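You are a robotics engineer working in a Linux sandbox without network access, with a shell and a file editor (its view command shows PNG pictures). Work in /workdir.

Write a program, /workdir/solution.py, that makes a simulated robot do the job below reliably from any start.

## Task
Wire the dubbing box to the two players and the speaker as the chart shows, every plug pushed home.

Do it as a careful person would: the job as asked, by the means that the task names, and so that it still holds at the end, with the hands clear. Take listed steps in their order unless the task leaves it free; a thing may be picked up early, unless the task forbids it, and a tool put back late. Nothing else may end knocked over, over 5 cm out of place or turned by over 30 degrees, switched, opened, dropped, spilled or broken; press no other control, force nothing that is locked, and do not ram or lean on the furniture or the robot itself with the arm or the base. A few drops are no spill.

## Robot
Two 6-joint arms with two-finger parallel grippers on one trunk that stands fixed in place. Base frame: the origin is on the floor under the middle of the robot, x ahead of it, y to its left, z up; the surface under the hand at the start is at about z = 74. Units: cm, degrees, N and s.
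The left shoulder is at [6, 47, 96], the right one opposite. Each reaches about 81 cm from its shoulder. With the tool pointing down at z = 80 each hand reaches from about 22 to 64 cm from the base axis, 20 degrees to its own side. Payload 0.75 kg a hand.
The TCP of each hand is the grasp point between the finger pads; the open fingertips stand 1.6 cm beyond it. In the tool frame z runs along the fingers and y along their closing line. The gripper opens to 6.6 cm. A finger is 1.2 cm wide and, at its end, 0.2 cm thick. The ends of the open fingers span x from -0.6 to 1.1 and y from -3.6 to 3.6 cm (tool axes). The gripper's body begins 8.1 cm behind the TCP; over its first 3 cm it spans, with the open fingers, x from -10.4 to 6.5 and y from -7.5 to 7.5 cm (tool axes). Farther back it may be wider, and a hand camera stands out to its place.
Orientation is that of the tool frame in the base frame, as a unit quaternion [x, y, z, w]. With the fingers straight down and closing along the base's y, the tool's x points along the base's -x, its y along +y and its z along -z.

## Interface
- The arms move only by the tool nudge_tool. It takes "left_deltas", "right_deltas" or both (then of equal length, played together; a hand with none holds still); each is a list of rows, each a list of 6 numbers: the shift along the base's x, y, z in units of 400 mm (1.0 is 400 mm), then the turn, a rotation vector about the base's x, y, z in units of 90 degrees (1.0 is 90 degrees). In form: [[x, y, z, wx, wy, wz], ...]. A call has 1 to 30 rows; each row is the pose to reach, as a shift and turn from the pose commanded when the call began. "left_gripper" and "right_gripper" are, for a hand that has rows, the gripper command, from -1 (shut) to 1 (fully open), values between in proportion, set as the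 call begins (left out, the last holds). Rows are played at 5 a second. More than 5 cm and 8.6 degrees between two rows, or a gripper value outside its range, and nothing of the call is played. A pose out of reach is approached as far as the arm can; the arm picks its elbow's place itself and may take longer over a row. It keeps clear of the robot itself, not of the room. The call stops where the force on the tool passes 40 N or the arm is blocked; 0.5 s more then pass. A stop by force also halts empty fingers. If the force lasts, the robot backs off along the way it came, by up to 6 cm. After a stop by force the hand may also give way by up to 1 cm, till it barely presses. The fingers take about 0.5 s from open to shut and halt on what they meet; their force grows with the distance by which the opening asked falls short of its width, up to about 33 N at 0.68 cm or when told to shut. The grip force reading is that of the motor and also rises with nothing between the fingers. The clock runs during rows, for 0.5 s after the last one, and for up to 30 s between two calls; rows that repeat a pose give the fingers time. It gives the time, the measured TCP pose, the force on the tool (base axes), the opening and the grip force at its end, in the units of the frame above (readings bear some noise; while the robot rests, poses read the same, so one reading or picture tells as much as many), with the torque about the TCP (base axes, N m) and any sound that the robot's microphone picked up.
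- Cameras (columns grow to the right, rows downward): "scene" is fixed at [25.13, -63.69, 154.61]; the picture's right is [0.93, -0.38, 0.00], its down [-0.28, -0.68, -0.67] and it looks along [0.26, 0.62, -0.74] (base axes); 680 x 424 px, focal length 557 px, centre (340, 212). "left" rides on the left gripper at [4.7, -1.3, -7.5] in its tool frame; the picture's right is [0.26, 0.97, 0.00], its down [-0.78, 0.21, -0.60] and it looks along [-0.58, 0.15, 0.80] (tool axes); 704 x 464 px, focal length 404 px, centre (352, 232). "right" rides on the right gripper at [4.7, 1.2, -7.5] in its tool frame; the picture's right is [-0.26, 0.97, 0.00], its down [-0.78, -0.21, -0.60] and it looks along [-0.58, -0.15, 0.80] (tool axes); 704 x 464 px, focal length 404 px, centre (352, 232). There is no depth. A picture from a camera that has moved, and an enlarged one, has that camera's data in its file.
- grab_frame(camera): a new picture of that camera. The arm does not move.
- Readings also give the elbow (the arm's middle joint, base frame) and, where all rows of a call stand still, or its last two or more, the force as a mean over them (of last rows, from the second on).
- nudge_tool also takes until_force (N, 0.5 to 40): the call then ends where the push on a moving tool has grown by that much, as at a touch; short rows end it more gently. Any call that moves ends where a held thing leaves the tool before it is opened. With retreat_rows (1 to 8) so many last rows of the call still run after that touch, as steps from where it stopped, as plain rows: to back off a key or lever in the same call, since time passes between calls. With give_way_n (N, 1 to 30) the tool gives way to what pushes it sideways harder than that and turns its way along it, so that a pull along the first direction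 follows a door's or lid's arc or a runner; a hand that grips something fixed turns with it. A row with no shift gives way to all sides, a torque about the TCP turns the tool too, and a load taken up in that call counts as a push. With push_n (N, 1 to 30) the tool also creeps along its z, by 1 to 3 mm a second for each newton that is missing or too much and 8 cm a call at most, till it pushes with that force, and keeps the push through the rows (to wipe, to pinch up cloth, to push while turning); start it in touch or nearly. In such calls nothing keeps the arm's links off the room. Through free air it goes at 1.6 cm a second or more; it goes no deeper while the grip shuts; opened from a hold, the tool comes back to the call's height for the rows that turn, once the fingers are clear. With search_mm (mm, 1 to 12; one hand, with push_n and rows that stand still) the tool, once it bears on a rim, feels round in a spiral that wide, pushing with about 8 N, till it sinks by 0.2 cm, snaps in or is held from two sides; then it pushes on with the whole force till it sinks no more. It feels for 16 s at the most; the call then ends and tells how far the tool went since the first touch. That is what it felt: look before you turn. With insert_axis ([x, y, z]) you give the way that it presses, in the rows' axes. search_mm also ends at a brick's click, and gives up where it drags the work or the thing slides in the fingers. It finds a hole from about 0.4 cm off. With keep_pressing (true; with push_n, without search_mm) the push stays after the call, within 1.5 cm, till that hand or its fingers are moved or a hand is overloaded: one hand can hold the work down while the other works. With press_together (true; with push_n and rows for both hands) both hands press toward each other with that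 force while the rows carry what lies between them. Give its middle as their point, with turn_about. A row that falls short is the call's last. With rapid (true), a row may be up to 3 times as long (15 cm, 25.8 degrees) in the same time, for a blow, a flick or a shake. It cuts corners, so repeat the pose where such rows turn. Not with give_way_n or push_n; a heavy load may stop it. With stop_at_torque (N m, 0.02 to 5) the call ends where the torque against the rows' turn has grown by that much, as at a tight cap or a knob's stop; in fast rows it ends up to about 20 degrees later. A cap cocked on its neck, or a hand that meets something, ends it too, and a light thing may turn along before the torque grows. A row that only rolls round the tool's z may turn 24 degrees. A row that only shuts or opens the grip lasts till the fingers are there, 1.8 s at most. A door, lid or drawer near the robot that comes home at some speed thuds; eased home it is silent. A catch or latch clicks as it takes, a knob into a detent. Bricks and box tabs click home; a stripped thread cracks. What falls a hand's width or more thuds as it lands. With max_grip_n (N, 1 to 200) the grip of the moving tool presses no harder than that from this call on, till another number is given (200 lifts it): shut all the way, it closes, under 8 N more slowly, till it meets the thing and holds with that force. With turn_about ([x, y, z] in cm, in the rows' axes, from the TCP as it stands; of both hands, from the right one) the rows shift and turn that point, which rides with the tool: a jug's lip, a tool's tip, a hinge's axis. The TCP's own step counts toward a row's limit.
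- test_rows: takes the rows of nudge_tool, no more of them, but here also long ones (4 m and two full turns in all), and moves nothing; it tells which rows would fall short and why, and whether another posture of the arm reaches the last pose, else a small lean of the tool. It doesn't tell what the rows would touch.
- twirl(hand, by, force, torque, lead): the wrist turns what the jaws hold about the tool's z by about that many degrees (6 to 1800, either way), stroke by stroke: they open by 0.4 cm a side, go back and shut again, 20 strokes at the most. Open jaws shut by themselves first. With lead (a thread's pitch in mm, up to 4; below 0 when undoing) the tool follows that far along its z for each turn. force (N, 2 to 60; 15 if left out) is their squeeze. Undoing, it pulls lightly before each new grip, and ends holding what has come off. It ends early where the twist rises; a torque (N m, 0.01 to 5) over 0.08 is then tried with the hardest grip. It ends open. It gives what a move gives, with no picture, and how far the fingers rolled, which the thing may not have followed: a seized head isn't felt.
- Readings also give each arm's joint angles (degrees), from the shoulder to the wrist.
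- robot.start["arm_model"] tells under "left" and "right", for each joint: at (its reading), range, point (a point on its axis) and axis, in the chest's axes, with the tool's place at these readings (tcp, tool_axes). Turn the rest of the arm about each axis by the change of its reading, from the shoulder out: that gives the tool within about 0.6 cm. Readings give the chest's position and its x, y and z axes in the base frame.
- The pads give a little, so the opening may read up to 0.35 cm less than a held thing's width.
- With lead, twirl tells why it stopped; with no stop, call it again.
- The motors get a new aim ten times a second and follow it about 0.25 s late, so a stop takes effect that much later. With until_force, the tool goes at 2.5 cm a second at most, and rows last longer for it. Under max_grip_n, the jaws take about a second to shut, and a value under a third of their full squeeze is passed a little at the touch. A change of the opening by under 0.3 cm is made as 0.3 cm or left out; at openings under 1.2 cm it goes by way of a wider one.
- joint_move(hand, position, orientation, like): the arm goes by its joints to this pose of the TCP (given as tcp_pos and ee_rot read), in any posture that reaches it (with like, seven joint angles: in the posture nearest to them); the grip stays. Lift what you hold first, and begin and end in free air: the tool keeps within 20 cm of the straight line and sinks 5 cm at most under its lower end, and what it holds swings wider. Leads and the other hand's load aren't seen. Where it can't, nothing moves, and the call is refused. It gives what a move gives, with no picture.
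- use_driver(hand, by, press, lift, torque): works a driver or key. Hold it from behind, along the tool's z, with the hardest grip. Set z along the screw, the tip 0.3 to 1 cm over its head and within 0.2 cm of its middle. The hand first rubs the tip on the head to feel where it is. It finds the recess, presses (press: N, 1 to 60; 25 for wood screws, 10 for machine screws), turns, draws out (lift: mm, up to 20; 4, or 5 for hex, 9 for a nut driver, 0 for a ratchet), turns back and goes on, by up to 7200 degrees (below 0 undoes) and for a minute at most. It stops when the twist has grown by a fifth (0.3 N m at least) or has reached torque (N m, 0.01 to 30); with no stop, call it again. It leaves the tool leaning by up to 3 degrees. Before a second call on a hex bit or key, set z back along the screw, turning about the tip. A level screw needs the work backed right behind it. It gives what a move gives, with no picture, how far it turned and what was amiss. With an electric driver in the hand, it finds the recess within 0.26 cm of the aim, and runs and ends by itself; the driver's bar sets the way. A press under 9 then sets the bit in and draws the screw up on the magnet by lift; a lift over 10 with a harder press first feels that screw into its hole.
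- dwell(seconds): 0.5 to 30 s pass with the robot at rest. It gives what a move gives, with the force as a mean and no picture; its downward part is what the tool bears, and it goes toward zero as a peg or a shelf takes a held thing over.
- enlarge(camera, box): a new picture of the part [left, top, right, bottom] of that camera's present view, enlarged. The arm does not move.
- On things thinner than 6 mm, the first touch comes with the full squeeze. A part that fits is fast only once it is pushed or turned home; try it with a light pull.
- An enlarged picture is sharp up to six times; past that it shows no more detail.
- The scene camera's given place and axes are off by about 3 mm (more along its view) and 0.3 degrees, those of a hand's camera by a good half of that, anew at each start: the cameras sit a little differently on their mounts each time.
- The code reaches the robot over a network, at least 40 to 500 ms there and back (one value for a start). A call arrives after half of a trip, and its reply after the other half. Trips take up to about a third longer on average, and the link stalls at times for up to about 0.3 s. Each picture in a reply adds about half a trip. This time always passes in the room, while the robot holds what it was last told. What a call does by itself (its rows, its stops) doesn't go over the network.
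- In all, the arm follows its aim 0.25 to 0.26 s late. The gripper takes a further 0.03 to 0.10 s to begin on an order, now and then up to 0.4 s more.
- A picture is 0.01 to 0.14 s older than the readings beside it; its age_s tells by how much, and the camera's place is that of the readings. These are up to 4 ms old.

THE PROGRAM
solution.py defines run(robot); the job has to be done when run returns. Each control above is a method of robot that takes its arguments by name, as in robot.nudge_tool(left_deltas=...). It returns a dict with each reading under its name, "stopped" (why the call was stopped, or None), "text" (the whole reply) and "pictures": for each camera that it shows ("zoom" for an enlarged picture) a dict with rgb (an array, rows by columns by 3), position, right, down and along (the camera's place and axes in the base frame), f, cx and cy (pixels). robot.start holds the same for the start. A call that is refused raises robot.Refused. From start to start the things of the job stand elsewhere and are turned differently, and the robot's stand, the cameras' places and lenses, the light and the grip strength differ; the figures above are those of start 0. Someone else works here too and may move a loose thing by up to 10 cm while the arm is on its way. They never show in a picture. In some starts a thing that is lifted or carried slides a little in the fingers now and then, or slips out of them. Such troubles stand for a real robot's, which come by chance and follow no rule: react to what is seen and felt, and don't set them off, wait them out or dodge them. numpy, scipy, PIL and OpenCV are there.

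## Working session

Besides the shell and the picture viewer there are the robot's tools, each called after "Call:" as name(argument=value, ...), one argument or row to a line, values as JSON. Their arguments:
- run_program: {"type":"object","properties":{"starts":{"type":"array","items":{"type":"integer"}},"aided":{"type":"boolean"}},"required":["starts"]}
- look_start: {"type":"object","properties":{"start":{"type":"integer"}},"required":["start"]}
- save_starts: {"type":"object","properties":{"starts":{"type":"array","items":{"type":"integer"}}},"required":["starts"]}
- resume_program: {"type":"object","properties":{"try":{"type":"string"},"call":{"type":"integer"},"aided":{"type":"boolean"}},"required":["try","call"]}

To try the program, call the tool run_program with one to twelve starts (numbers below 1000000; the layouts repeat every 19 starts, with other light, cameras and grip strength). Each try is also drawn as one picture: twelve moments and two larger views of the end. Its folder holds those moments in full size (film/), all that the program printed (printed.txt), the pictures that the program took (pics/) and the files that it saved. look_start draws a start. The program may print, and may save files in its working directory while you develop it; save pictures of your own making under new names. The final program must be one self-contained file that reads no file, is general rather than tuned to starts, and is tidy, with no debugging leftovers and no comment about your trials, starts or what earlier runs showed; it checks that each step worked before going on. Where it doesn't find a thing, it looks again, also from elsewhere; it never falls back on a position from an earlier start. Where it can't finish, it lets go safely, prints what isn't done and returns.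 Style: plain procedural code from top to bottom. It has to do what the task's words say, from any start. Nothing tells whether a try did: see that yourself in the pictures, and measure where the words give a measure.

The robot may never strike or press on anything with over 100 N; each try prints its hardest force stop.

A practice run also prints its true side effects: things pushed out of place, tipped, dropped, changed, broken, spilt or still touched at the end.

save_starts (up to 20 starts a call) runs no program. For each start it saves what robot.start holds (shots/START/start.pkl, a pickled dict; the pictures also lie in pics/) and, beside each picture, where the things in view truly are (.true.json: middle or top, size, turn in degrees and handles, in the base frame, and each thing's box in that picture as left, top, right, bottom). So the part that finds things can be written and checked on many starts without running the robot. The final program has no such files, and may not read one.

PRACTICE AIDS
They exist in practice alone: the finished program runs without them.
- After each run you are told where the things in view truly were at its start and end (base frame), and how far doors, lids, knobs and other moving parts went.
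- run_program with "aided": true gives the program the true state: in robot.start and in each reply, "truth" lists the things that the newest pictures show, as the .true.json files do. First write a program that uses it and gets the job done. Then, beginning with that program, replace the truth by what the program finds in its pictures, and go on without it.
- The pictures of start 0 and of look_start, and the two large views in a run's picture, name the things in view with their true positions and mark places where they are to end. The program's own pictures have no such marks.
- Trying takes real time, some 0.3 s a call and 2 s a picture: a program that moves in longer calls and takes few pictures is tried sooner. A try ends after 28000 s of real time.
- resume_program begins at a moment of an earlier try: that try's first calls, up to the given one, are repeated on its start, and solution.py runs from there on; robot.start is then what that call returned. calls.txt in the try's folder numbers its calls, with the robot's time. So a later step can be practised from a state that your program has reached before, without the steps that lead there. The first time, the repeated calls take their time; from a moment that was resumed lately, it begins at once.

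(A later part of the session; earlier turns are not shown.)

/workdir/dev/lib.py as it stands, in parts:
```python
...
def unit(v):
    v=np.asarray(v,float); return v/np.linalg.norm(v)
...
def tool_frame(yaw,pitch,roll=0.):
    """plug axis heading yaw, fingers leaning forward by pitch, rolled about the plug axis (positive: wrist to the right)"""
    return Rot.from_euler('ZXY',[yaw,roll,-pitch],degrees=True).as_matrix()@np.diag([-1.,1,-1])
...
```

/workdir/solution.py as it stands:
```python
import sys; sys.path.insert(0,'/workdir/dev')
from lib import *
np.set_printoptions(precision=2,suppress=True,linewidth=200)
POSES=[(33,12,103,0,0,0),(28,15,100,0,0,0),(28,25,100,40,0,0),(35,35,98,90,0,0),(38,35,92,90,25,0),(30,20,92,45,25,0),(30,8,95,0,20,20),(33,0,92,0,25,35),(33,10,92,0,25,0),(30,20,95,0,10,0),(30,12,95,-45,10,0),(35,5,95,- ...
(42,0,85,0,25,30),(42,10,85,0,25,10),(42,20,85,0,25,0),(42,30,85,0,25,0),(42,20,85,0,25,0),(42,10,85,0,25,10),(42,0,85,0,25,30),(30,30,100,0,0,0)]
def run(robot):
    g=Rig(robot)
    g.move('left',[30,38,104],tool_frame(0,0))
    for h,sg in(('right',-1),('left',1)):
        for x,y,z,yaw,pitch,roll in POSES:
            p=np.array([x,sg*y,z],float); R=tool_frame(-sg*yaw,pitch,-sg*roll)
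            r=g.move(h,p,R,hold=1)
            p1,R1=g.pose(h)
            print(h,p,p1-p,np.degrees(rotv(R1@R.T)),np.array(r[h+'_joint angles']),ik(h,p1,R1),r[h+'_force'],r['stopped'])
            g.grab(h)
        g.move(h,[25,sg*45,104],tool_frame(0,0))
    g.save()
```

```bash
cd /workdir; ls -la --time-style=full-iso runs/*/ | grep -E "runs|printed|solution|film.png"; head -30 runs/003*/printed.txt
```

```text
runs/002_start0/:
-rw-r--r-- 1 agent agent 1110520 1970-01-01 00:00:00.000000000 +0000 film.png
-rw-r--r-- 1 agent agent    9610 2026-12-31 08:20:58.519402863 +0000 printed.txt
-rw-r--r-- 1 agent agent    1225 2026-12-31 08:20:42.748534172 +0000 solution.py
runs/003_start0/:
-rw-r--r-- 1 agent agent  1488226 1970-01-01 00:00:00.000000000 +0000 film.png
-rw-r--r-- 1 agent agent     8121 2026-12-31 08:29:46.347784475 +0000 printed.txt
-rw-r--r-- 1 agent agent     1089 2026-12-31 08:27:15.046104605 +0000 solution.py
runs/003_start6/:
-rw-r--r-- 1 agent agent  1448829 1970-01-01 00:00:00.000000000 +0000 film.png
-rw-r--r-- 1 agent agent     8133 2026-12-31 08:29:05.553186415 +0000 printed.txt
-rw-r--r-- 1 agent agent     1089 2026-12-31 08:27:16.034944913 +0000 solution.py
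runs/003_start8/:
-rw-r--r-- 1 agent agent  1467801 1970-01-01 00:00:00.000000000 +0000 film.png
-rw-r--r-- 1 agent agent     8137 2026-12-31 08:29:07.250978920 +0000 printed.txt
-rw-r--r-- 1 agent agent     1089 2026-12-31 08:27:17.054933372 +0000 solution.py
==> runs/003_start0/printed.txt <==
right [ 33. -12. 103.] [ 0.14  0.08 -0.44] [-0.57  0.34  0.23] [52.3 17.3  0.  73.3 -0.1 90.1 52.1] [52.31 17.24 73.43 -0.08 90.   52.08] [7.9, 9.8, 2.0] None
right [ 28. -15. 100.] [-0.08 -0.22  0.38] [-0.11  0.   -0.57] [55.4  6.   0.  93.4  0.  80.8 56. ] [55.44  5.94 93.39 -0.07 80.76 56.02] [5.4, 6.8, 1.9] None
right [ 28. -25. 100.] [-0.27  0.24  0.38] [0.95 1.08 0.13] [ 44.8  -7.9   0.  109.8   1.4  78.2   4.4] [ 44.74  -7.93 109.83   1.46  78.2    4.31] [4.4, 5.4, 2.6] None
right [ 35. -35.  98.] [-0.17 -0.02  0.46] [1.05 0.57 0.  ] [ 21.8  -6.7   0.  112.3   1.3  74.6 -68.6] [ 21.8   -6.81 112.4    1.23  74.55 -68.53] [-0.1, 0.9, 3.4] None
right [ 38. -35.  92.] [-0.02 -0.12 -0.05] [-0.17 -0.09  0.4 ] [  6.3   1.4   0.  120.3  29.1  58.9 -99.5] [  6.23   1.36 120.34  29.14  59.04 -99.58] [0.5, 1.6, 3.3] None
right [ 30. -20.  92.] [ 0.06 -0.52 -0.55] [-1.22  0.42 -0.33] [ 49.   -5.8   0.  129.8  -4.1  32.5   7.2] [ 49.01  -5.93 129.83  -4.25  32.42   7.32] [-2.2, -4.8, 0.5] None
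right [30. -8. 95.] [ 0.21 -0.02 -0.19] [-0.88 -0.71 -0.5 ] [ 62.5   7.4   0.  107.3 -15.6  40.1  75.9] [ 62.52   7.46 107.19 -15.71  40.24  76.07] [-3.0, -7.0, -0.1] None
right [33.  0. 92.] [ 0.   -0.19 -0.16] [-0.57  0.44 -0.35] [ 63.1  19.1   0.  102.1 -25.1  19.8  92.1] [ 63.06  19.07 102.18 -25.02  19.83  92.04] [-3.0, -7.9, 0.3] None
right [ 33. -10.  92.] [ 0.03  0.17 -0.61] [-0.22  0.51 -0.05] [ 63.3  17.6   0.   98.5 -26.7  55.5  77. ] [ 63.28  17.63  98.5  -26.8   55.6   77.  ] [0.0, -1.3, -4.2] None
right [ 30. -20.  95.] [-0.21  0.68  0.87] [ 0.89 -0.55  0.31] [ 53.6  -0.1   0.  110.6  -8.9  62.7  56.8] [ 53.65  -0.19 110.7   -8.92  62.72  57.04] [3.9, 7.0, -1.2] None
right [ 30. -12.  95.] [ 0.17 -0.55  0.05] [-0.73 -0.61  0.26] [ 59.9  16.2   0.   90.2 -10.8  76.6 107.3] [ 59.94  16.27  90.11 -10.86  76.74 107.46] [-3.8, -6.9, -1.1] None
right [35. -5. 95.] [-0.2   0.43 -0.18] [-0.94 -0.41 -0.02] [ 56.1  33.8   0.   61.6  -0.8  85.1 136.1] [ 56.17  33.71  61.74  -0.87  85.1  136.27] [-7.5, -10.0, -2.9] None
right [ 30. -12.  95.] [ 0.43 -0.12 -0.2 ] [-0.01  1.16 -1.  ] [ 59.   17.6   0.   88.4  -8.8  77.4 107. ] [ 59.04  17.58  88.43  -8.88  77.34 107.18] [5.8, 8.6, 0.4] None
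right [ 30. -20.  95.] [-0.38  0.2   0.28] [0.41 1.51 0.61] [ 52.6   0.3   0.  111.1  -7.2  63.2  55. ] [ 52.59   0.24 111.14  -7.2   63.22  54.96] [3.3, 6.5, 0.1] None
right [ 33. -10.  92.] [ 0.17 -0.53  0.03] [ 0.09 -0.18  0.14] [ 62.9  15.9   0.  100.  -27.4  55.1  76.8] [ 62.86  15.89 100.03 -27.41  55.11  76.85] [-2.8, -7.4, -0.2] None
right [33.  0. 92.] [0.25 0.2  0.26] [ 0.05 -0.45 -0.73] [ 63.3  19.3   0.  101.6 -28.   19.7  95. ] [ 63.31  19.28 101.46 -27.7   19.79  94.76] [-0.2, -1.5, 3.4] None
right [42.  0. 85.] [-0.8  -0.18 -0.58] [0.08 0.58 0.54] [ 54.4  34.2   0.   90.9 -12.7  17.4  71.5] [ 54.36  34.26  90.87 -12.79  17.48  71.7 ] [-5.6, -6.3, 1.8] None
right [ 42. -10.  85.] [ 0.11  0.3  -0.58] [-0.05  0.4   0.24] [ 50.8  28.3   0.   96.8 -23.5  33.9  69.9] [ 50.84  28.35  96.77 -23.52  33.86  70.05] [5.9, 7.3, -3.6] None
right [ 42. -20.  85.] [0.15 0.1  0.58] [0.31 0.18 0.19] [ 44.2  18.8   0.  109.8 -29.1  36.5  65.5] [ 44.17  18.79 109.94 -29.12  36.28  65.48] [5.3, 5.5, -2.5] None
right [ 42. -30.  85.] [-0.05 -0.06  0.27] [ 0.2  -0.41  0.16] [ 31.6   9.8   0.  125.2 -30.4  26.   56.7] [ 31.61   9.76 125.3  -30.35  25.96  56.75] [5.2, 5.4, -3.7] None
right [ 42. -20.  85.] [-0.02 -0.53  0.28] [-0.11 -0.29 -0.02] [ 44.   18.5   0.  111.4 -30.8  35.6  67. ] [ 44.    18.42 111.46 -30.93  35.46  67.14] [-4.1, -4.8, 1.6] None
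right [ 42. -10.  85.] [ 0.15 -0.02 -0.5 ] [-0.65  0.1  -0.27] [ 50.9  28.1   0.   97.  -24.5  34.4  71. ] [ 50.87  28.13  97.   -24.62  34.43  71.15] [-4.2, -6.2, 2.1] None
right [42.  0. 85.] [ 0.1  -0.1  -0.07] [-0.1   0.37 -0.4 ] [ 53.9  34.7   0.   88.8 -13.3  19.2  72.3] [ 53.87  34.7   88.87 -13.24  19.15  72.2 ] [-5.2, -7.3, 1.1] None
right [ 30. -30. 100.] [0.08 0.85 0.52] [ 1.15 -0.11  0.23] [ 36.  -10.6   0.  112.3   0.9  77.6  35.5] [ 35.97 -10.63 112.35   0.88  77.52  35.56] [3.3, 3.4, -0.1] None
left [ 33.  12. 103.] [ 0.2   0.39 -0.22] [ 0.34  0.11 -0.34] [51.9 16.3  0.  74.4 -0.1 89.7 51.6] [51.89 16.29 74.4  -0.12 89.64 51.55] [-5.0, 7.8, -3.8] None
left [ 28.  15. 100.] [ 0.14 -0.35 -0.33] [ 0.92  0.23 -0.11] [55.7  7.8  0.  92.3 -0.2 80.8 55.5] [55.78  7.79 92.33 -0.33 80.77 55.72] [4.9, -7.2, 1.8] None
left [ 28.  25. 100.] [-0.18 -0.18  0.28] [-1.17  1.16  0.23] [ 44.5  -7.9   0.  110.    1.6  78.    4.3] [ 44.42  -7.92 110.01   1.68  77.92   4.29] [4.8, -6.2, 0.8] None
left [35. 35. 98.] [-0.23  0.07  0.41] [-0.97  0.49  0.08] [ 21.9  -6.9   0.  112.6   1.1  74.4 -68.3] [ 21.83  -6.95 112.65   1.12  74.39 -68.39] [0.9, -1.1, 2.2] None
left [38. 35. 92.] [0.03 0.1  0.08] [ 0.17 -0.02 -0.08] [  6.3   1.3   0.  120.1  29.   59.3 -99.1] [  6.26   1.28 120.16  29.08  59.19 -99.09] [0.5, -1.1, 3.8] None
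left [30. 20. 92.] [ 0.    0.67 -0.5 ] [1.14 0.43 0.16] [ 48.8  -6.3   0.  130.1  -3.8  32.4   6.8] [ 48.81  -6.29 130.13  -3.85  32.4    6.67] [-3.3, 4.8, -0.1] None

==> runs/003_start6/printed.txt <==
right [ 33. -12. 103.] [ 0.14 -0.49  0.08] [-0.34  0.23 -0.11] [51.8 16.1  0.  74.2  0.  90.1 51.9] [51.83 16.1  74.12 -0.03 90.2  51.95] [-6.1, -7.9, -3.1] None
right [ 28. -15. 100.] [ 0.02  0.5  -0.53] [-0.11 -0.11  0.23] [56.   7.5  0.  93.1 -0.1 79.5 55.7] [55.96  7.41 93.22 -0.16 79.4  55.76] [6.3, 8.1, 1.9] None
right [ 28. -25. 100.] [-0.43  0.04  0.5 ] [0.85 0.68 0.13] [ 44.9  -8.5   0.  110.3   1.1  78.3   4.5] [ 44.92  -8.59 110.29   1.1   78.19   4.56] [5.3, 6.7, 1.8] None
right [ 35. -35.  98.] [0.03 0.02 0.6 ] [ 0.89  0.73 -0.32] [ 21.8  -6.4   0.  111.7   1.1  75.  -68.3] [ 21.79  -6.38 111.65   1.14  75.07 -68.18] [-1.2, 1.6, 2.2] None
right [ 38. -35.  92.] [ 0.08 -0.02 -0.1 ] [-0.25  0.18  0.29] [  6.5   1.7   0.  120.   28.9  59.1 -99.1] [  6.42   1.71 119.99  29.03  59.15 -99.14] [1.2, 0.8, 3.2] None
right [ 30. -20.  92.] [-0.04 -0.77 -0.66] [-1.06  0.09 -0.42] [ 49.   -6.4   0.  130.6  -4.6  31.7   7.5] [ 48.95  -6.38 130.69  -4.6   31.69   7.61] [-3.3, -6.0, -0.2] None
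right [30. -8. 95.] [ 0.13  0.04 -0.25] [-1.13 -0.37 -0.36] [ 62.7   7.7   0.  106.9 -15.4  40.8  75.8] [ 62.55   7.67 106.88 -15.25  40.65  75.63] [-2.3, -7.8, -1.1] None
right [33.  0. 92.] [-0.04 -0.17 -0.09] [-0.28  0.12 -0.14] [ 63.1  18.9   0.  102.5 -25.4  19.2  92.2] [ 63.12  18.91 102.5  -25.79  19.29  92.63] [-2.8, -9.0, 0.7] None
right [ 33. -10.  92.] [-0.12  0.   -0.55] [-0.34  0.51 -0.07] [ 63.4  17.3   0.   98.9 -26.8  55.7  77.1] [ 63.38  17.27  98.93 -26.86  55.69  77.13] [-1.3, -1.4, -4.2] None
right [ 30. -20.  95.] [0.03 0.8  0.69] [ 1.02 -0.55  0.2 ] [ 53.4   0.4   0.  110.4  -8.9  62.4  56.9] [ 53.41   0.31 110.47  -8.85  62.33  56.93] [2.6, 5.0, -0.6] None
right [ 30. -12.  95.] [ 0.16 -0.52  0.36] [-0.85 -0.33  0.08] [ 59.9  16.4   0.   89.4 -10.7  77.6 107.3] [ 59.88  16.32  89.42 -10.62  77.63 107.35] [-3.9, -8.8, -3.1] None
right [35. -5. 95.] [-0.35  0.49 -0.33] [-1.18 -0.51  0.3 ] [ 56.4  33.7   0.   62.   -1.   84.9 136.2] [ 56.43  33.78  61.91  -1.08  85.   136.23] [-7.7, -12.2, -2.2] None
right [ 30. -12.  95.] [ 0.57  0.09 -0.32] [ 0.61  1.38 -1.34] [ 58.8  17.9   0.   88.1  -8.3  76.9 107.1] [ 58.79  17.86  88.18  -8.37  76.89 107.19] [6.6, 9.6, -0.4] None
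right [ 30. -20.  95.] [-0.29 -0.01  0.43] [0.27 0.94 0.83] [ 52.5  -0.2   0.  111.4  -7.6  63.2  54.7] [ 52.55  -0.21 111.44  -7.78  63.12  54.92] [4.4, 8.0, -0.3] None
right [ 33. -10.  92.] [-0.22 -0.73 -0.25] [-0.14 -0.07  0.09] [ 63.2  15.6   0.  101.  -27.6  54.9  77.4] [ 63.22  15.65 100.95 -27.6   54.9   77.5 ] [-2.5, -9.2, -0.7] None
right [33.  0. 92.] [0.39 0.56 0.42] [ 0.64 -0.46 -0.49] [ 63.2  19.7   0.  100.8 -26.8  19.4  93.9] [ 63.19  19.61 100.81 -26.85  19.4   93.89] [-0.6, 0.4, 2.4] None
right [42.  0. 85.] [-0.29 -0.38 -0.6 ] [-0.47  0.56  0.29] [ 53.9  34.6   0.   90.1 -12.2  18.2  70.7] [ 53.89  34.6   90.08 -12.64  18.35  71.11] [-7.1, -8.0, 2.0] None
right [ 42. -10.  85.] [ 0.    0.42 -0.38] [-0.24  0.26  0.54] [ 51.1  28.2   0.   96.5 -23.6  34.3  69.9] [ 51.08  28.17  96.65 -23.64  34.22  69.94] [7.6, 8.4, -3.8] None
right [ 42. -20.  85.] [0.13 0.27 0.41] [ 0.75  0.15 -0.19] [ 44.3  19.1   0.  110.  -29.3  35.8  66.4] [ 44.29  19.06 109.92 -29.2   35.88  66.25] [5.4, 6.9, -3.8] None
right [ 42. -30.  85.] [ 0.03 -0.26  0.36] [ 0.22 -0.07  0.05] [ 31.2   9.7   0.  125.1 -29.3  26.2  55.5] [ 31.15   9.65 125.1  -29.18  26.28  55.32] [6.0, 4.2, -3.4] None
right [ 42. -20.  85.] [-0.45 -0.69  0.03] [-0.14 -0.29  0.09] [ 44.3  18.1   0.  112.6 -31.5  34.9  67.9] [ 44.27  18.11 112.6  -31.6   34.83  68.07] [-4.7, -5.7, 2.0] None
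right [ 42. -10.  85.] [ 0.22  0.1  -0.11] [-0.77 -0.01 -0.3 ] [ 51.   28.    0.   96.5 -24.6  35.1  71. ] [ 50.96  27.95  96.45 -24.47  35.2   70.91] [-5.3, -8.9, 1.6] None
right [42.  0. 85.] [ 0.26 -0.04 -0.02] [ 0.07  0.18 -0.66] [ 53.9  34.8   0.   88.7 -14.   19.1  73.1] [ 53.84  34.83  88.63 -13.87  19.06  72.95] [-3.4, -5.9, 1.9] None
right [ 30. -30. 100.] [-0.02  0.94  0.45] [1.03 0.23 0.34] [ 36.1 -10.4   0.  112.3   1.1  77.8  35.6] [ 36.15 -10.43 112.28   0.99  77.73  35.6 ] [5.3, 6.3, 2.1] None
left [ 33.  12. 103.] [ 0.42  0.39 -0.48] [ 0.92 -0.11 -0.23] [51.9 16.9  0.  74.1 -0.6 89.8 51.7] [51.91 16.81 74.14 -0.66 89.7  51.69] [-5.4, 9.3, -3.2] None
left [ 28.  15. 100.] [ 0.2  -0.3  -0.31] [0.46 0.11 0.34] [55.6  7.5  0.  92.6 -0.2 80.4 55.8] [55.58  7.48 92.7  -0.17 80.27 55.95] [6.3, -8.4, 1.3] None
left [ 28.  25. 100.] [-0.36 -0.6   0.67] [-0.83  1.4  -0.13] [ 45.2  -7.5   0.  108.8   1.6  79.1   4.8] [ 45.23  -7.49 108.8    1.61  79.09   4.79] [4.6, -6.9, 1.9] None
left [35. 35. 98.] [-0.14  0.32  0.24] [-1.3   0.49 -0.16] [ 21.2  -6.9   0.  113.    1.4  73.9 -69.4] [ 21.15  -6.95 112.99   1.44  73.95 -69.41] [-0.2, -0.8, 3.5] None
left [38. 35. 92.] [-0.02  0.01  0.03] [ 0.17 -0.14  0.11] [  6.4   1.2   0.  120.3  29.1  58.9 -98.9] [  6.44   1.15 120.44  29.17  58.8  -98.91] [0.0, -1.1, 3.6] None
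left [30. 20. 92.] [ 0.02  0.69 -0.58] [1.   0.51 0.39] [ 48.8  -6.2   0.  130.2  -3.8  32.2   6.8] [ 48.71  -6.22 130.25  -3.71  32.16   6.75] [-3.5, 6.1, -0.6] None

==> runs/003_start8/printed.txt <==
right [ 33. -12. 103.] [-0.27 -0.27 -0.04] [-0.57  0.11  0.11] [52.5 16.1  0.  74.4 -0.2 90.1 52.4] [52.53 16.02 74.47 -0.26 90.04 52.42] [-4.0, -5.8, -1.9] None
right [ 28. -15. 100.] [ 0.46  0.32 -0.36] [-0.23 -0.11 -0.23] [55.3  7.6  0.  92.6 -0.2 79.9 55.4] [55.32  7.6  92.64 -0.23 79.89 55.59] [6.6, 6.8, 0.7] None
right [ 28. -25. 100.] [-0.36  0.25  0.23] [ 0.63  0.96 -0.01] [ 45.   -7.8   0.  110.    1.2  78.2   4.7] [ 45.07  -7.89 110.07   1.15  78.05   4.85] [4.4, 6.0, 0.9] None
right [ 35. -35.  98.] [-0.13 -0.1   0.42] [0.81 0.97 0.16] [ 21.7  -6.4   0.  112.1   1.   74.9 -68.7] [ 21.69  -6.47 112.12   1.15  74.97 -68.78] [-0.7, 0.9, 1.7] None
right [ 38. -35.  92.] [ 0.21 -0.03  0.29] [-0.17 -0.21  0.2 ] [  6.3   1.3   0.  119.6  28.9  59.5 -99. ] [  6.36   1.3  119.66  28.97  59.44 -98.95] [0.3, 1.5, 2.6] None
right [ 30. -20.  92.] [-0.35 -0.73 -0.45] [-0.87  0.56 -0.47] [ 49.2  -6.9   0.  130.7  -4.   32.3   7.5] [ 49.18  -6.88 130.7   -3.91  32.34   7.46] [-2.2, -5.4, 0.2] None
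right [30. -8. 95.] [ 0.08 -0.07 -0.28] [-1.24 -1.05 -0.51] [ 62.9   7.5   0.  107.3 -16.6  40.4  76.9] [ 62.89   7.44 107.4  -16.6   40.35  76.89] [-2.1, -6.6, -0.2] None
right [33.  0. 92.] [ 0.15 -0.   -0.26] [-0.5   0.47 -0.08] [ 62.9  19.5   0.  101.7 -24.2  19.6  90.9] [ 62.89  19.52 101.7  -24.17  19.64  90.96] [-3.6, -7.1, 0.7] None
right [ 33. -10.  92.] [ 0.23 -0.03 -0.53] [-0.2   0.51 -0.16] [ 62.9  17.5   0.   98.5 -26.7  55.7  76.6] [ 62.91  17.43  98.64 -26.74  55.53  76.73] [1.0, 0.1, -4.0] None
right [ 30. -20.  95.] [-0.02  0.89  0.77] [ 0.78 -0.44  0.3 ] [ 53.5   0.5   0.  110.1  -8.7  62.8  56.7] [ 53.59   0.47 110.09  -8.88  62.82  56.96] [4.1, 6.2, -0.1] None
right [ 30. -12.  95.] [ 0.05 -0.73  0.05] [-0.6  -0.69 -0.14] [ 60.   15.8   0.   90.8 -10.9  76.4 108. ] [ 59.95  15.83  90.77 -10.85  76.46 107.92] [-3.3, -7.8, -1.7] None
right [35. -5. 95.] [-0.34  0.25 -0.15] [-1.03 -0.33  0.46] [ 56.2  33.2   0.   62.6  -0.8  84.8 135.8] [ 56.18  33.25  62.48  -0.86  84.94 135.8 ] [-6.5, -9.9, -1.1] None
right [ 30. -12.  95.] [ 0.28 -0.01 -0.36] [-0.11  1.19 -1.16] [ 59.3  17.7   0.   88.5  -8.8  77.2 107.5] [ 59.29  17.78  88.46  -8.89  77.28 107.6 ] [6.3, 8.7, -0.7] None
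right [ 30. -20.  95.] [-0.24  0.35  0.29] [0.52 1.28 0.62] [ 52.6   0.5   0.  110.8  -7.3  63.1  54.9] [ 52.62   0.46 110.88  -7.34  63.05  55.05] [4.7, 6.9, 0.5] None
right [ 33. -10.  92.] [-0.09 -0.78  0.03] [-0.02  0.04  0.11] [ 62.9  15.4   0.  100.6 -27.1  55.2  76.8] [ 62.96  15.4  100.7  -27.24  55.15  76.89] [-2.7, -6.4, 0.0] None
right [33.  0. 92.] [0.38 0.26 0.41] [ 0.35 -0.22 -0.35] [ 63.   19.3   0.  101.2 -25.6  19.5  92.4] [ 62.94  19.23 101.24 -25.61  19.52  92.44] [-0.1, -0.8, 2.5] None
right [42.  0. 85.] [-0.34 -0.05 -0.7 ] [-0.06  0.39 -0.03] [ 54.2  35.    0.   89.8 -13.8  17.9  72.8] [ 54.23  35.01  89.75 -13.97  17.96  72.99] [-5.1, -7.3, 1.1] None
right [ 42. -10.  85.] [ 0.06  0.25 -0.47] [-0.19  0.64  0.35] [ 50.8  28.2   0.   96.7 -23.1  34.3  69.5] [ 50.79  28.19  96.7  -23.    34.24  69.41] [5.6, 7.3, -3.6] None
right [ 42. -20.  85.] [-0.23  0.18  0.31] [0.26 0.04 0.41] [ 44.7  18.8   0.  110.6 -29.7  35.8  66.3] [ 44.68  18.76 110.71 -29.95  35.74  66.59] [6.0, 6.4, -3.8] None
right [ 42. -30.  85.] [ 0.2  -0.06  0.44] [0.31 0.04 0.19] [ 31.1   9.9   0.  124.5 -28.2  26.5  54.3] [ 31.19   9.88 124.49 -28.45  26.58  54.54] [5.7, 4.9, -3.4] None
right [ 42. -20.  85.] [-0.26 -0.33  0.22] [ 0.09 -0.65  0.14] [ 44.5  18.3   0.  112.  -31.8  35.   68.3] [ 44.5   18.31 111.93 -31.75  34.98  68.3 ] [-3.7, -5.8, 1.2] None
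right [ 42. -10.  85.] [ 0.1  -0.09 -0.38] [-0.47  0.13 -0.58] [ 50.9  27.9   0.   97.1 -24.5  34.5  71.3] [ 50.86  27.85  97.23 -24.6   34.43  71.48] [-4.9, -5.1, 2.5] None
right [42.  0. 85.] [ 0.3  -0.19  0.11] [-0.28 -0.27 -0.26] [ 53.8  34.5   0.   88.9 -14.2  19.1  72.5] [ 53.78  34.54  88.91 -14.38  19.08  72.71] [-3.6, -6.9, 2.4] None
right [ 30. -30. 100.] [0.02 0.89 0.34] [ 0.69  0.57 -0.11] [ 36.1 -10.    0.  112.1   0.9  78.1  35.9] [ 36.08 -10.07 112.13   0.91  78.    36.01] [3.8, 4.6, 1.9] None
left [ 33.  12. 103.] [-0.09  0.19  0.  ] [ 0.11  0.11 -0.46] [52.3 16.1  0.  74.2  0.  89.8 51.9] [52.29 16.11 74.25  0.02 89.8  51.83] [-4.9, 7.5, -3.5] None
left [ 28.  15. 100.] [ 0.23 -0.19 -0.24] [0.8  0.11 0.23] [55.5  7.5  0.  92.5 -0.3 80.7 55.8] [55.55  7.51 92.53 -0.36 80.69 55.84] [5.6, -7.5, 1.5] None
left [ 28.  25. 100.] [-0.03 -0.2   0.37] [-0.81  0.78  0.23] [ 44.6  -7.7   0.  109.6   1.1  78.2   4.5] [ 44.58  -7.74 109.64   1.15  78.09   4.57] [4.2, -5.5, 0.6] None
left [35. 35. 98.] [-0.41  0.08  0.18] [-0.97  1.13 -0.  ] [ 21.8  -6.7   0.  112.8   1.4  74.7 -68.6] [ 21.78  -6.75 112.9    1.37  74.55 -68.59] [-4.8, 0.4, 0.4] None
left [38. 35. 92.] [-0.05 -0.17  0.22] [ 0.17 -0.33 -0.01] [  6.8   1.    0.  120.3  29.1  58.9 -98.6] [  6.78   0.86 120.37  29.11  58.84 -98.63] [-1.7, -1.2, 2.4] None
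left [30. 20. 92.] [ 0.14  0.75 -0.37] [ 1.04 -0.04  0.28] [ 48.8  -6.4   0.  130.2  -4.6  32.2   7.2] [ 48.7   -6.53 130.24  -4.38  32.17   7.03] [-3.6, 5.4, -1.4] None
```

```bash
cd /workdir
cat > dev/mont.py <<'E'
import sys,cv2,numpy as np,glob,os
def mont(ims,out,cols=2,scale=1.0,labels=None):
    H=max(i.shape[0] for i in ims); W=max(i.shape[1] for i in ims); L=[]
    for k,i in enumerate(ims):
        if i.ndim==2: i=cv2.cvtColor(i,cv2.COLOR_GRAY2BGR)
        c=np.zeros((H,W,3),np.uint8); c[:i.shape[0],:i.shape[1]]=i
        c=cv2.resize(c,None,fx=scale,fy=scale,interpolation=cv2.INTER_AREA if scale<1 else cv2.INTER_CUBIC)
        if labels: cv2.putText(c,str(labels[k]),(3,14),0,0.5,(0,255,255),1)
        L.append(c)
    while len(L)%cols: L.append(np.zeros_like(L[0]))
    cv2.imwrite(out,np.vstack([np.hstack(L[i:i+cols]) for i in range(0,len(L),cols)]))
if __name__=='__main__':
    d,cols,scale=sys.argv[1],int(sys.argv[2]),float(sys.argv[3])
    fs=sorted(glob.glob(d+'/pics/*.png'),key=lambda f:(int(os.path.basename(f).split('_')[0]),f))[3:]
    sel=[fs[int(i)] for i in sys.argv[4:]] or fs
    mont([cv2.imread(f) if 'scene' in f else cv2.imread(f)[::-1,::-1] for f in sel],'/workdir/view/m.png',cols,scale,[os.path.basename(f) for f in sel])
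E
python3 dev/mont.py runs/003_start0 2 1 16 17 18 19 40 41 42 43
```

```text
(no output)
```

View /workdir/view/m.png

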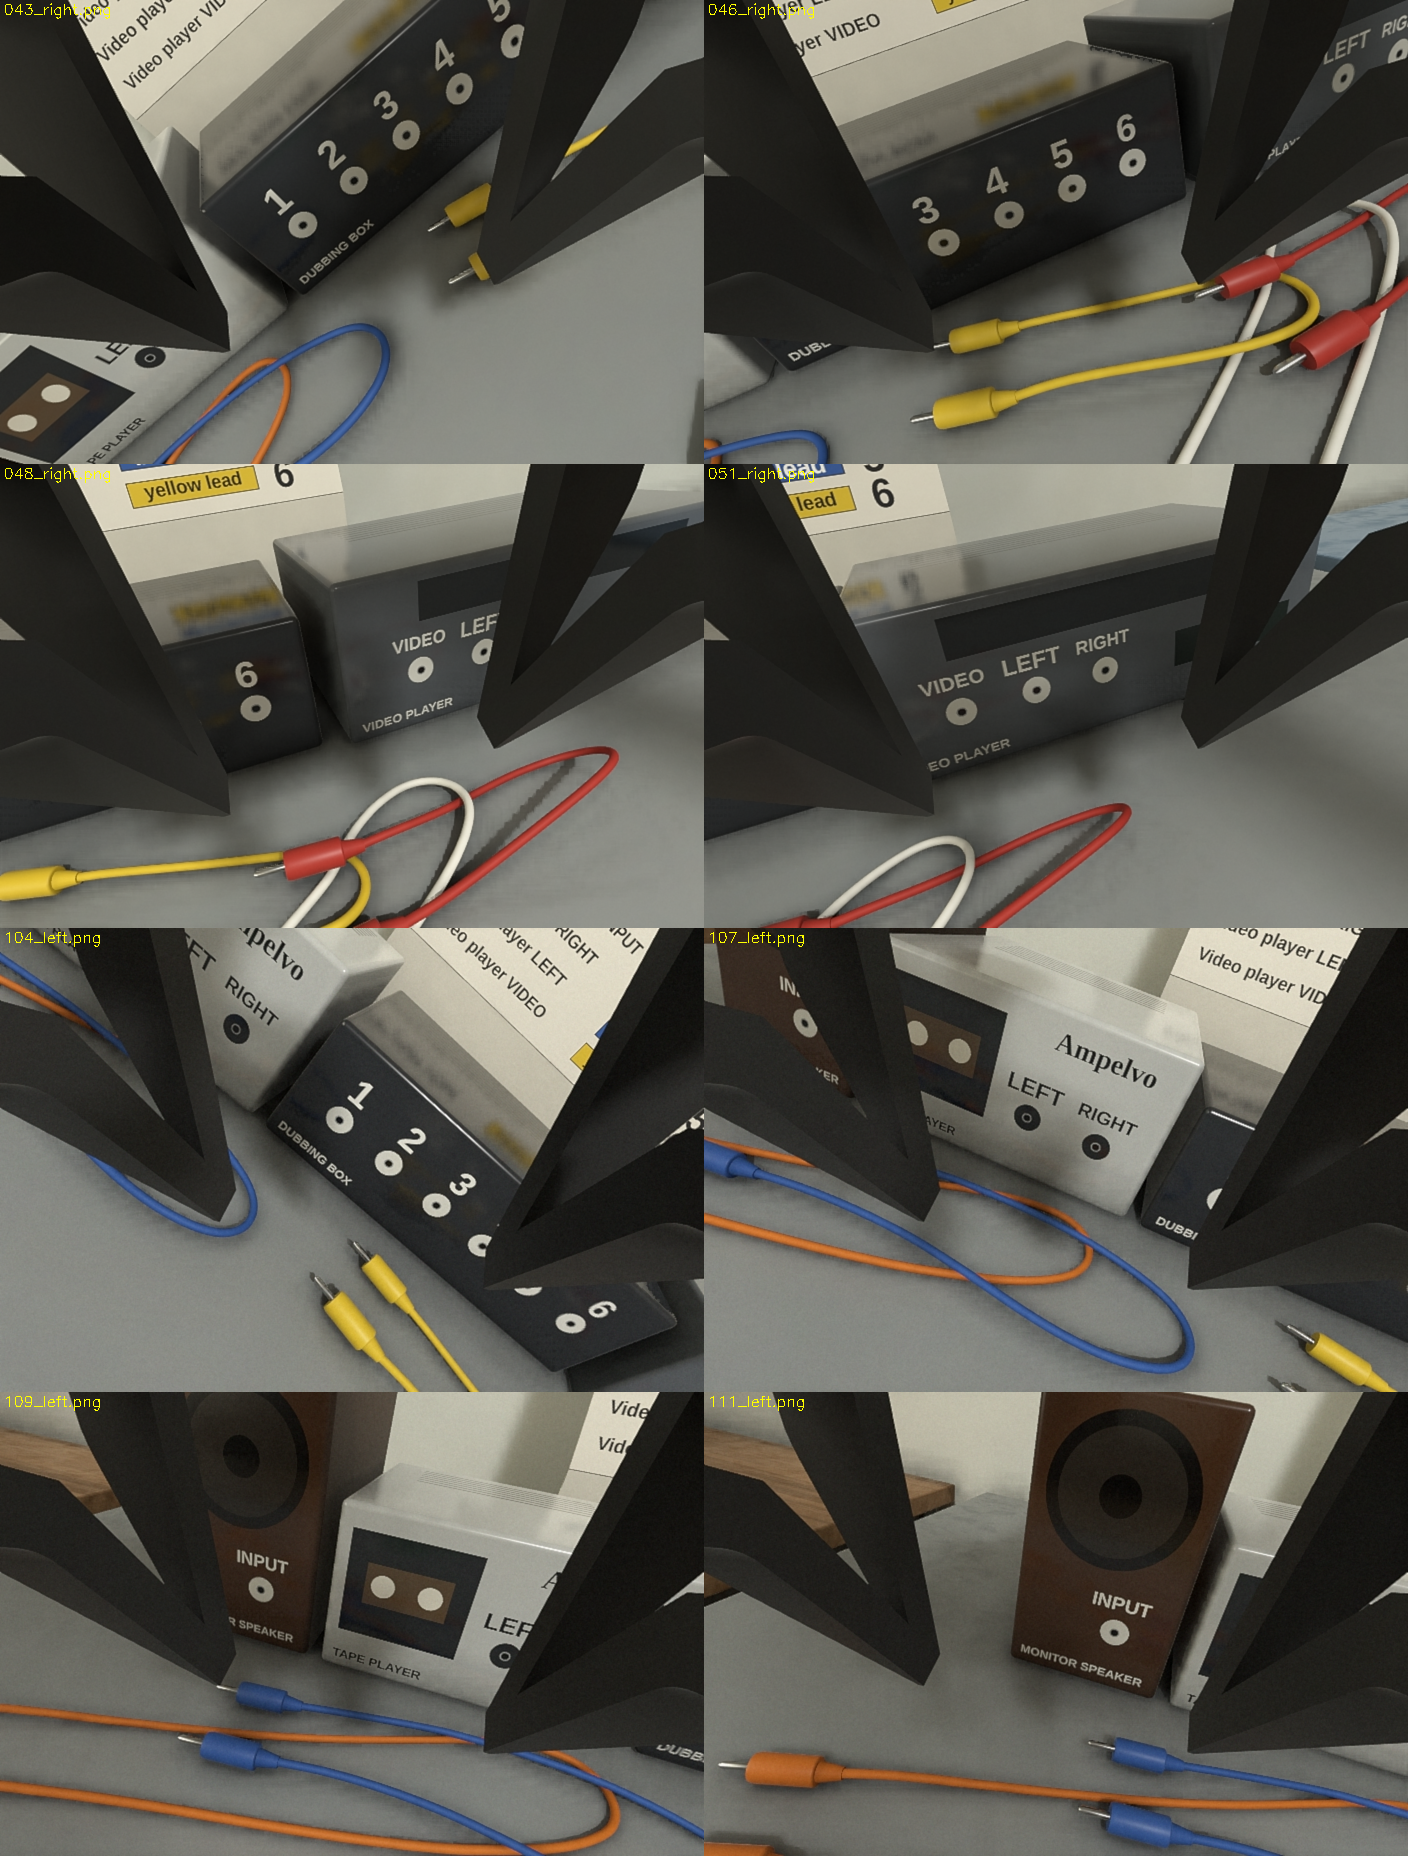

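```bash
cd /workdir; cat > dev/discs.py <<'E'
import numpy as np, cv2
from scipy import ndimage as ndi
def sample(img,pts):
    pts=np.asarray(pts,float)
    return ndi.map_coordinates(img,[pts[...,1],pts[...,0]],order=1,mode='nearest')
def ellipse_axes(e):
    a=np.radians(e[2]); return np.array([[np.cos(a),-np.sin(a)],[np.sin(a),np.cos(a)]])*np.array(e[1])/2
SPOKES=np.stack([np.cos(np.arange(36)*np.pi/18),np.sin(np.arange(36)*np.pi/18)],1)
def find_discs(rgb):
    gray=cv2.GaussianBlur(rgb.astype(np.float32).mean(2),(0,0),0.7)
    found=[]
    for level in np.geomspace(25,225,22):
        for sign in (1,-1):
            mask=(sign*gray>sign*level).astype(np.uint8)
            cs,tree=cv2.findContours(mask,cv2.RETR_CCOMP,cv2.CHAIN_APPROX_NONE)
            for c,t in zip(cs,tree[0] if cs else []):
                if t[3]>=0 or not 20<=len(c)<=700: continue
                e=cv2.fitEllipse(c)
                if min(e[1])<6 or min(e[1])<0.3*max(e[1]): continue
                mid=np.array(e[0]); A=ellipse_axes((e[0],np.array(e[1])+1,e[2]))
                if any(np.linalg.norm(mid-f['uv'])<3 and abs(np.log(abs(np.linalg.det(A)/np.linalg.det(f['A']))))<0.7 for f in found): continue
                r=np.linalg.norm((c[:,0]-mid)@np.linalg.inv(A).T,axis=1)
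                if r.std()*min(e[1])/2>0.35+0.012*min(e[1]): continue
                steps=np.linspace(0.65,1.35,29)
                prof=sign*sample(gray,mid+steps[:,None,None]*(SPOKES@A.T))
                inner=np.median(prof[:3]); outer=np.median(prof[-3:]); con=inner-outer
                if con<12 or con<0.2*max(abs(inner),abs(outer)): continue
                drop=np.maximum(prof[:-1]-prof[1:],0)**2
                edge=(drop*(steps[1:]+steps[:-1])[:,None]/2).sum(0)/(drop.sum(0)+1e-9)
                pts=mid+edge[:,None]*(SPOKES@A.T)
                e=cv2.fitEllipse(pts.astype(np.float32)); mid=np.array(e[0]); A=ellipse_axes(e)
                r=np.linalg.norm((pts-mid)@np.linalg.inv(A).T,axis=1)
                if r.std()>0.025: continue
                ring=lambda k: sample(gray,mid+k*(SPOKES@A.T))
                if ring(0.68).std()>0.15*con: continue
                hole=(ring(0.62).mean()-ring(0.05).mean())/con
                if sign>0 and hole<0.25: continue
                if sign<0 and -outer<1.6*-inner: continue
                found.append(dict(uv=mid,A=A,sign=sign,con=con,hole=hole,rim=(ring(0.3).mean()-ring(0.62).mean())/con,fit=r.std()))
    return found
E
cat > dev/t1.py <<'E'
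import pickle,sys,time
from lib import *; from discs import *; from mont import mont
for s in (0,6,8):
    L=pickle.load(open(f'/workdir/runs/003_start{s}/log.pkl','rb')); V=[]; ims=[]; t=time.time()
    for e in L['log']:
        if e['kind']!='grab': continue
        p=e['pics'][e['cam']]; D=find_discs(p['rgb'])
        im=np.ascontiguousarray(p['rgb'][:,:,::-1])
        for d in D: cv2.circle(im,tuple(int(x) for x in d['uv']),18,(0,255,0) if d['sign']>0 else (255,0,255),3)
        ims.append(im[::-1,::-1]); V.append(dict(hand=e['cam'],r=e['r'],pic={k:v for k,v in p.items() if k!='rgb'},D=D))
    pickle.dump((L['start']['arm_model'],V),open(f'/workdir/dev/cal{s}.pkl','wb')); print(time.time()-t,[len(v['D']) for v in V])
    if s==8: mont(ims,'/workdir/view/m.png',6,0.36)
print(V[0]['r']['truth'][1]); print({t['name']:t for v in V for t in v['r']['truth'] if 'plug' not in t['name'] and 'lead' not in t['name']})
E
cd dev; python3 t1.py
```

```text
4.727337598800659 [7, 7, 8, 8, 8, 8, 7, 12, 7, 7, 3, 0, 3, 7, 7, 10, 14, 11, 10, 9, 11, 11, 14, 5, 4, 5, 9, 5, 6, 12, 8, 12, 7, 6, 1, 0, 1, 4, 5, 10, 12, 7, 3, 3, 2, 6, 15, 1]
4.4056150913238525 [9, 8, 7, 4, 5, 8, 9, 6, 9, 6, 5, 2, 5, 7, 9, 6, 6, 11, 14, 9, 14, 12, 6, 8, 1, 1, 7, 2, 0, 9, 6, 11, 2, 1, 0, 0, 0, 1, 1, 11, 7, 3, 2, 0, 3, 3, 7, 0]
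4.237057209014893 [6, 8, 8, 4, 8, 7, 6, 5, 6, 6, 6, 4, 6, 7, 5, 5, 9, 9, 10, 9, 12, 9, 7, 6, 1, 1, 6, 1, 0, 8, 9, 11, 3, 1, 0, 0, 0, 1, 5, 10, 16, 4, 2, 2, 3, 4, 13, 0]
{'name': 'green plug', 'centre': [20.4, 22.6, 74.6], 'size': [1.3, 1.3, 5.0], 'yaw': 3.0, 'tilt': 90, 'foot_top_z': [73.9, 75.4]}
{}
```

View /workdir/view/m.png

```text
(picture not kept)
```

```bash
cd /workdir/dev; cat > t2.py <<'E'
import pickle
from lib import *
np.set_printoptions(precision=1,suppress=True,linewidth=200)
for s in (0,):
  am,V=pickle.load(open(f'cal{s}.pkl','rb'))
  for i in (9,16,17,18,19,40,41,42,43):
    v=V[i]; p=v['pic']; out=[]
    for d in v['D']:
        n=np.r_[(d['uv']-[p['cx'],p['cy']])/p['f'],1]
        M=np.stack([p['right'],p['down'],p['along']],1)
        P=(np.eye(3)-np.outer(unit(n),unit(n)))@np.vstack([d['A']/p['f'],[0,0]])/np.linalg.norm(n)
        X=p['position']+M@unit(n)*0.75/np.linalg.svd(P)[1][0]
        if 50<X[0]<62: out.append(X)
    print(i,v['hand'],*sorted(out,key=lambda x:x[1]))
E
python3 t2.py
```

```text
9 right [ 53.1 -33.7  83.2] [ 53.  -29.9  83. ] [ 52.3 -25.9  83.2] [ 52.4 -17.1  83. ] [ 52.2 -13.7  83. ] [ 52.3 -10.1  82.7]
16 right [53.2 -7.8 80.8] [53.  -4.4 80.7] [52.9 -0.9 80.6] [52.4  2.6 80.6] [52.  13.6 80.3]
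17 right [ 53.9 -28.5  80.9] [ 53.3 -15.7  80.8] [ 53.1 -12.3  80.8] [53.1 -8.8 80.6] [52.8 -5.4 80.6]
18 right [ 53.1 -25.8  80.9] [ 52.9 -17.   80.8]
19 right [ 53.3 -35.   80.8] [ 52.9 -31.1  80.6] [ 52.4 -27.3  80.6]
40 left [ 52.2 -16.4  79.3] [52.6 -6.1 79.7] [52.9 -2.6 79.8] [53.   0.8 80. ] [53.8  7.9 80. ]
41 left [53.8  8.9 79.7] [53.9 12.9 79.9]
42 left [53.6 27.5 80.5]
43 left [53.  28.8 80.1]
```

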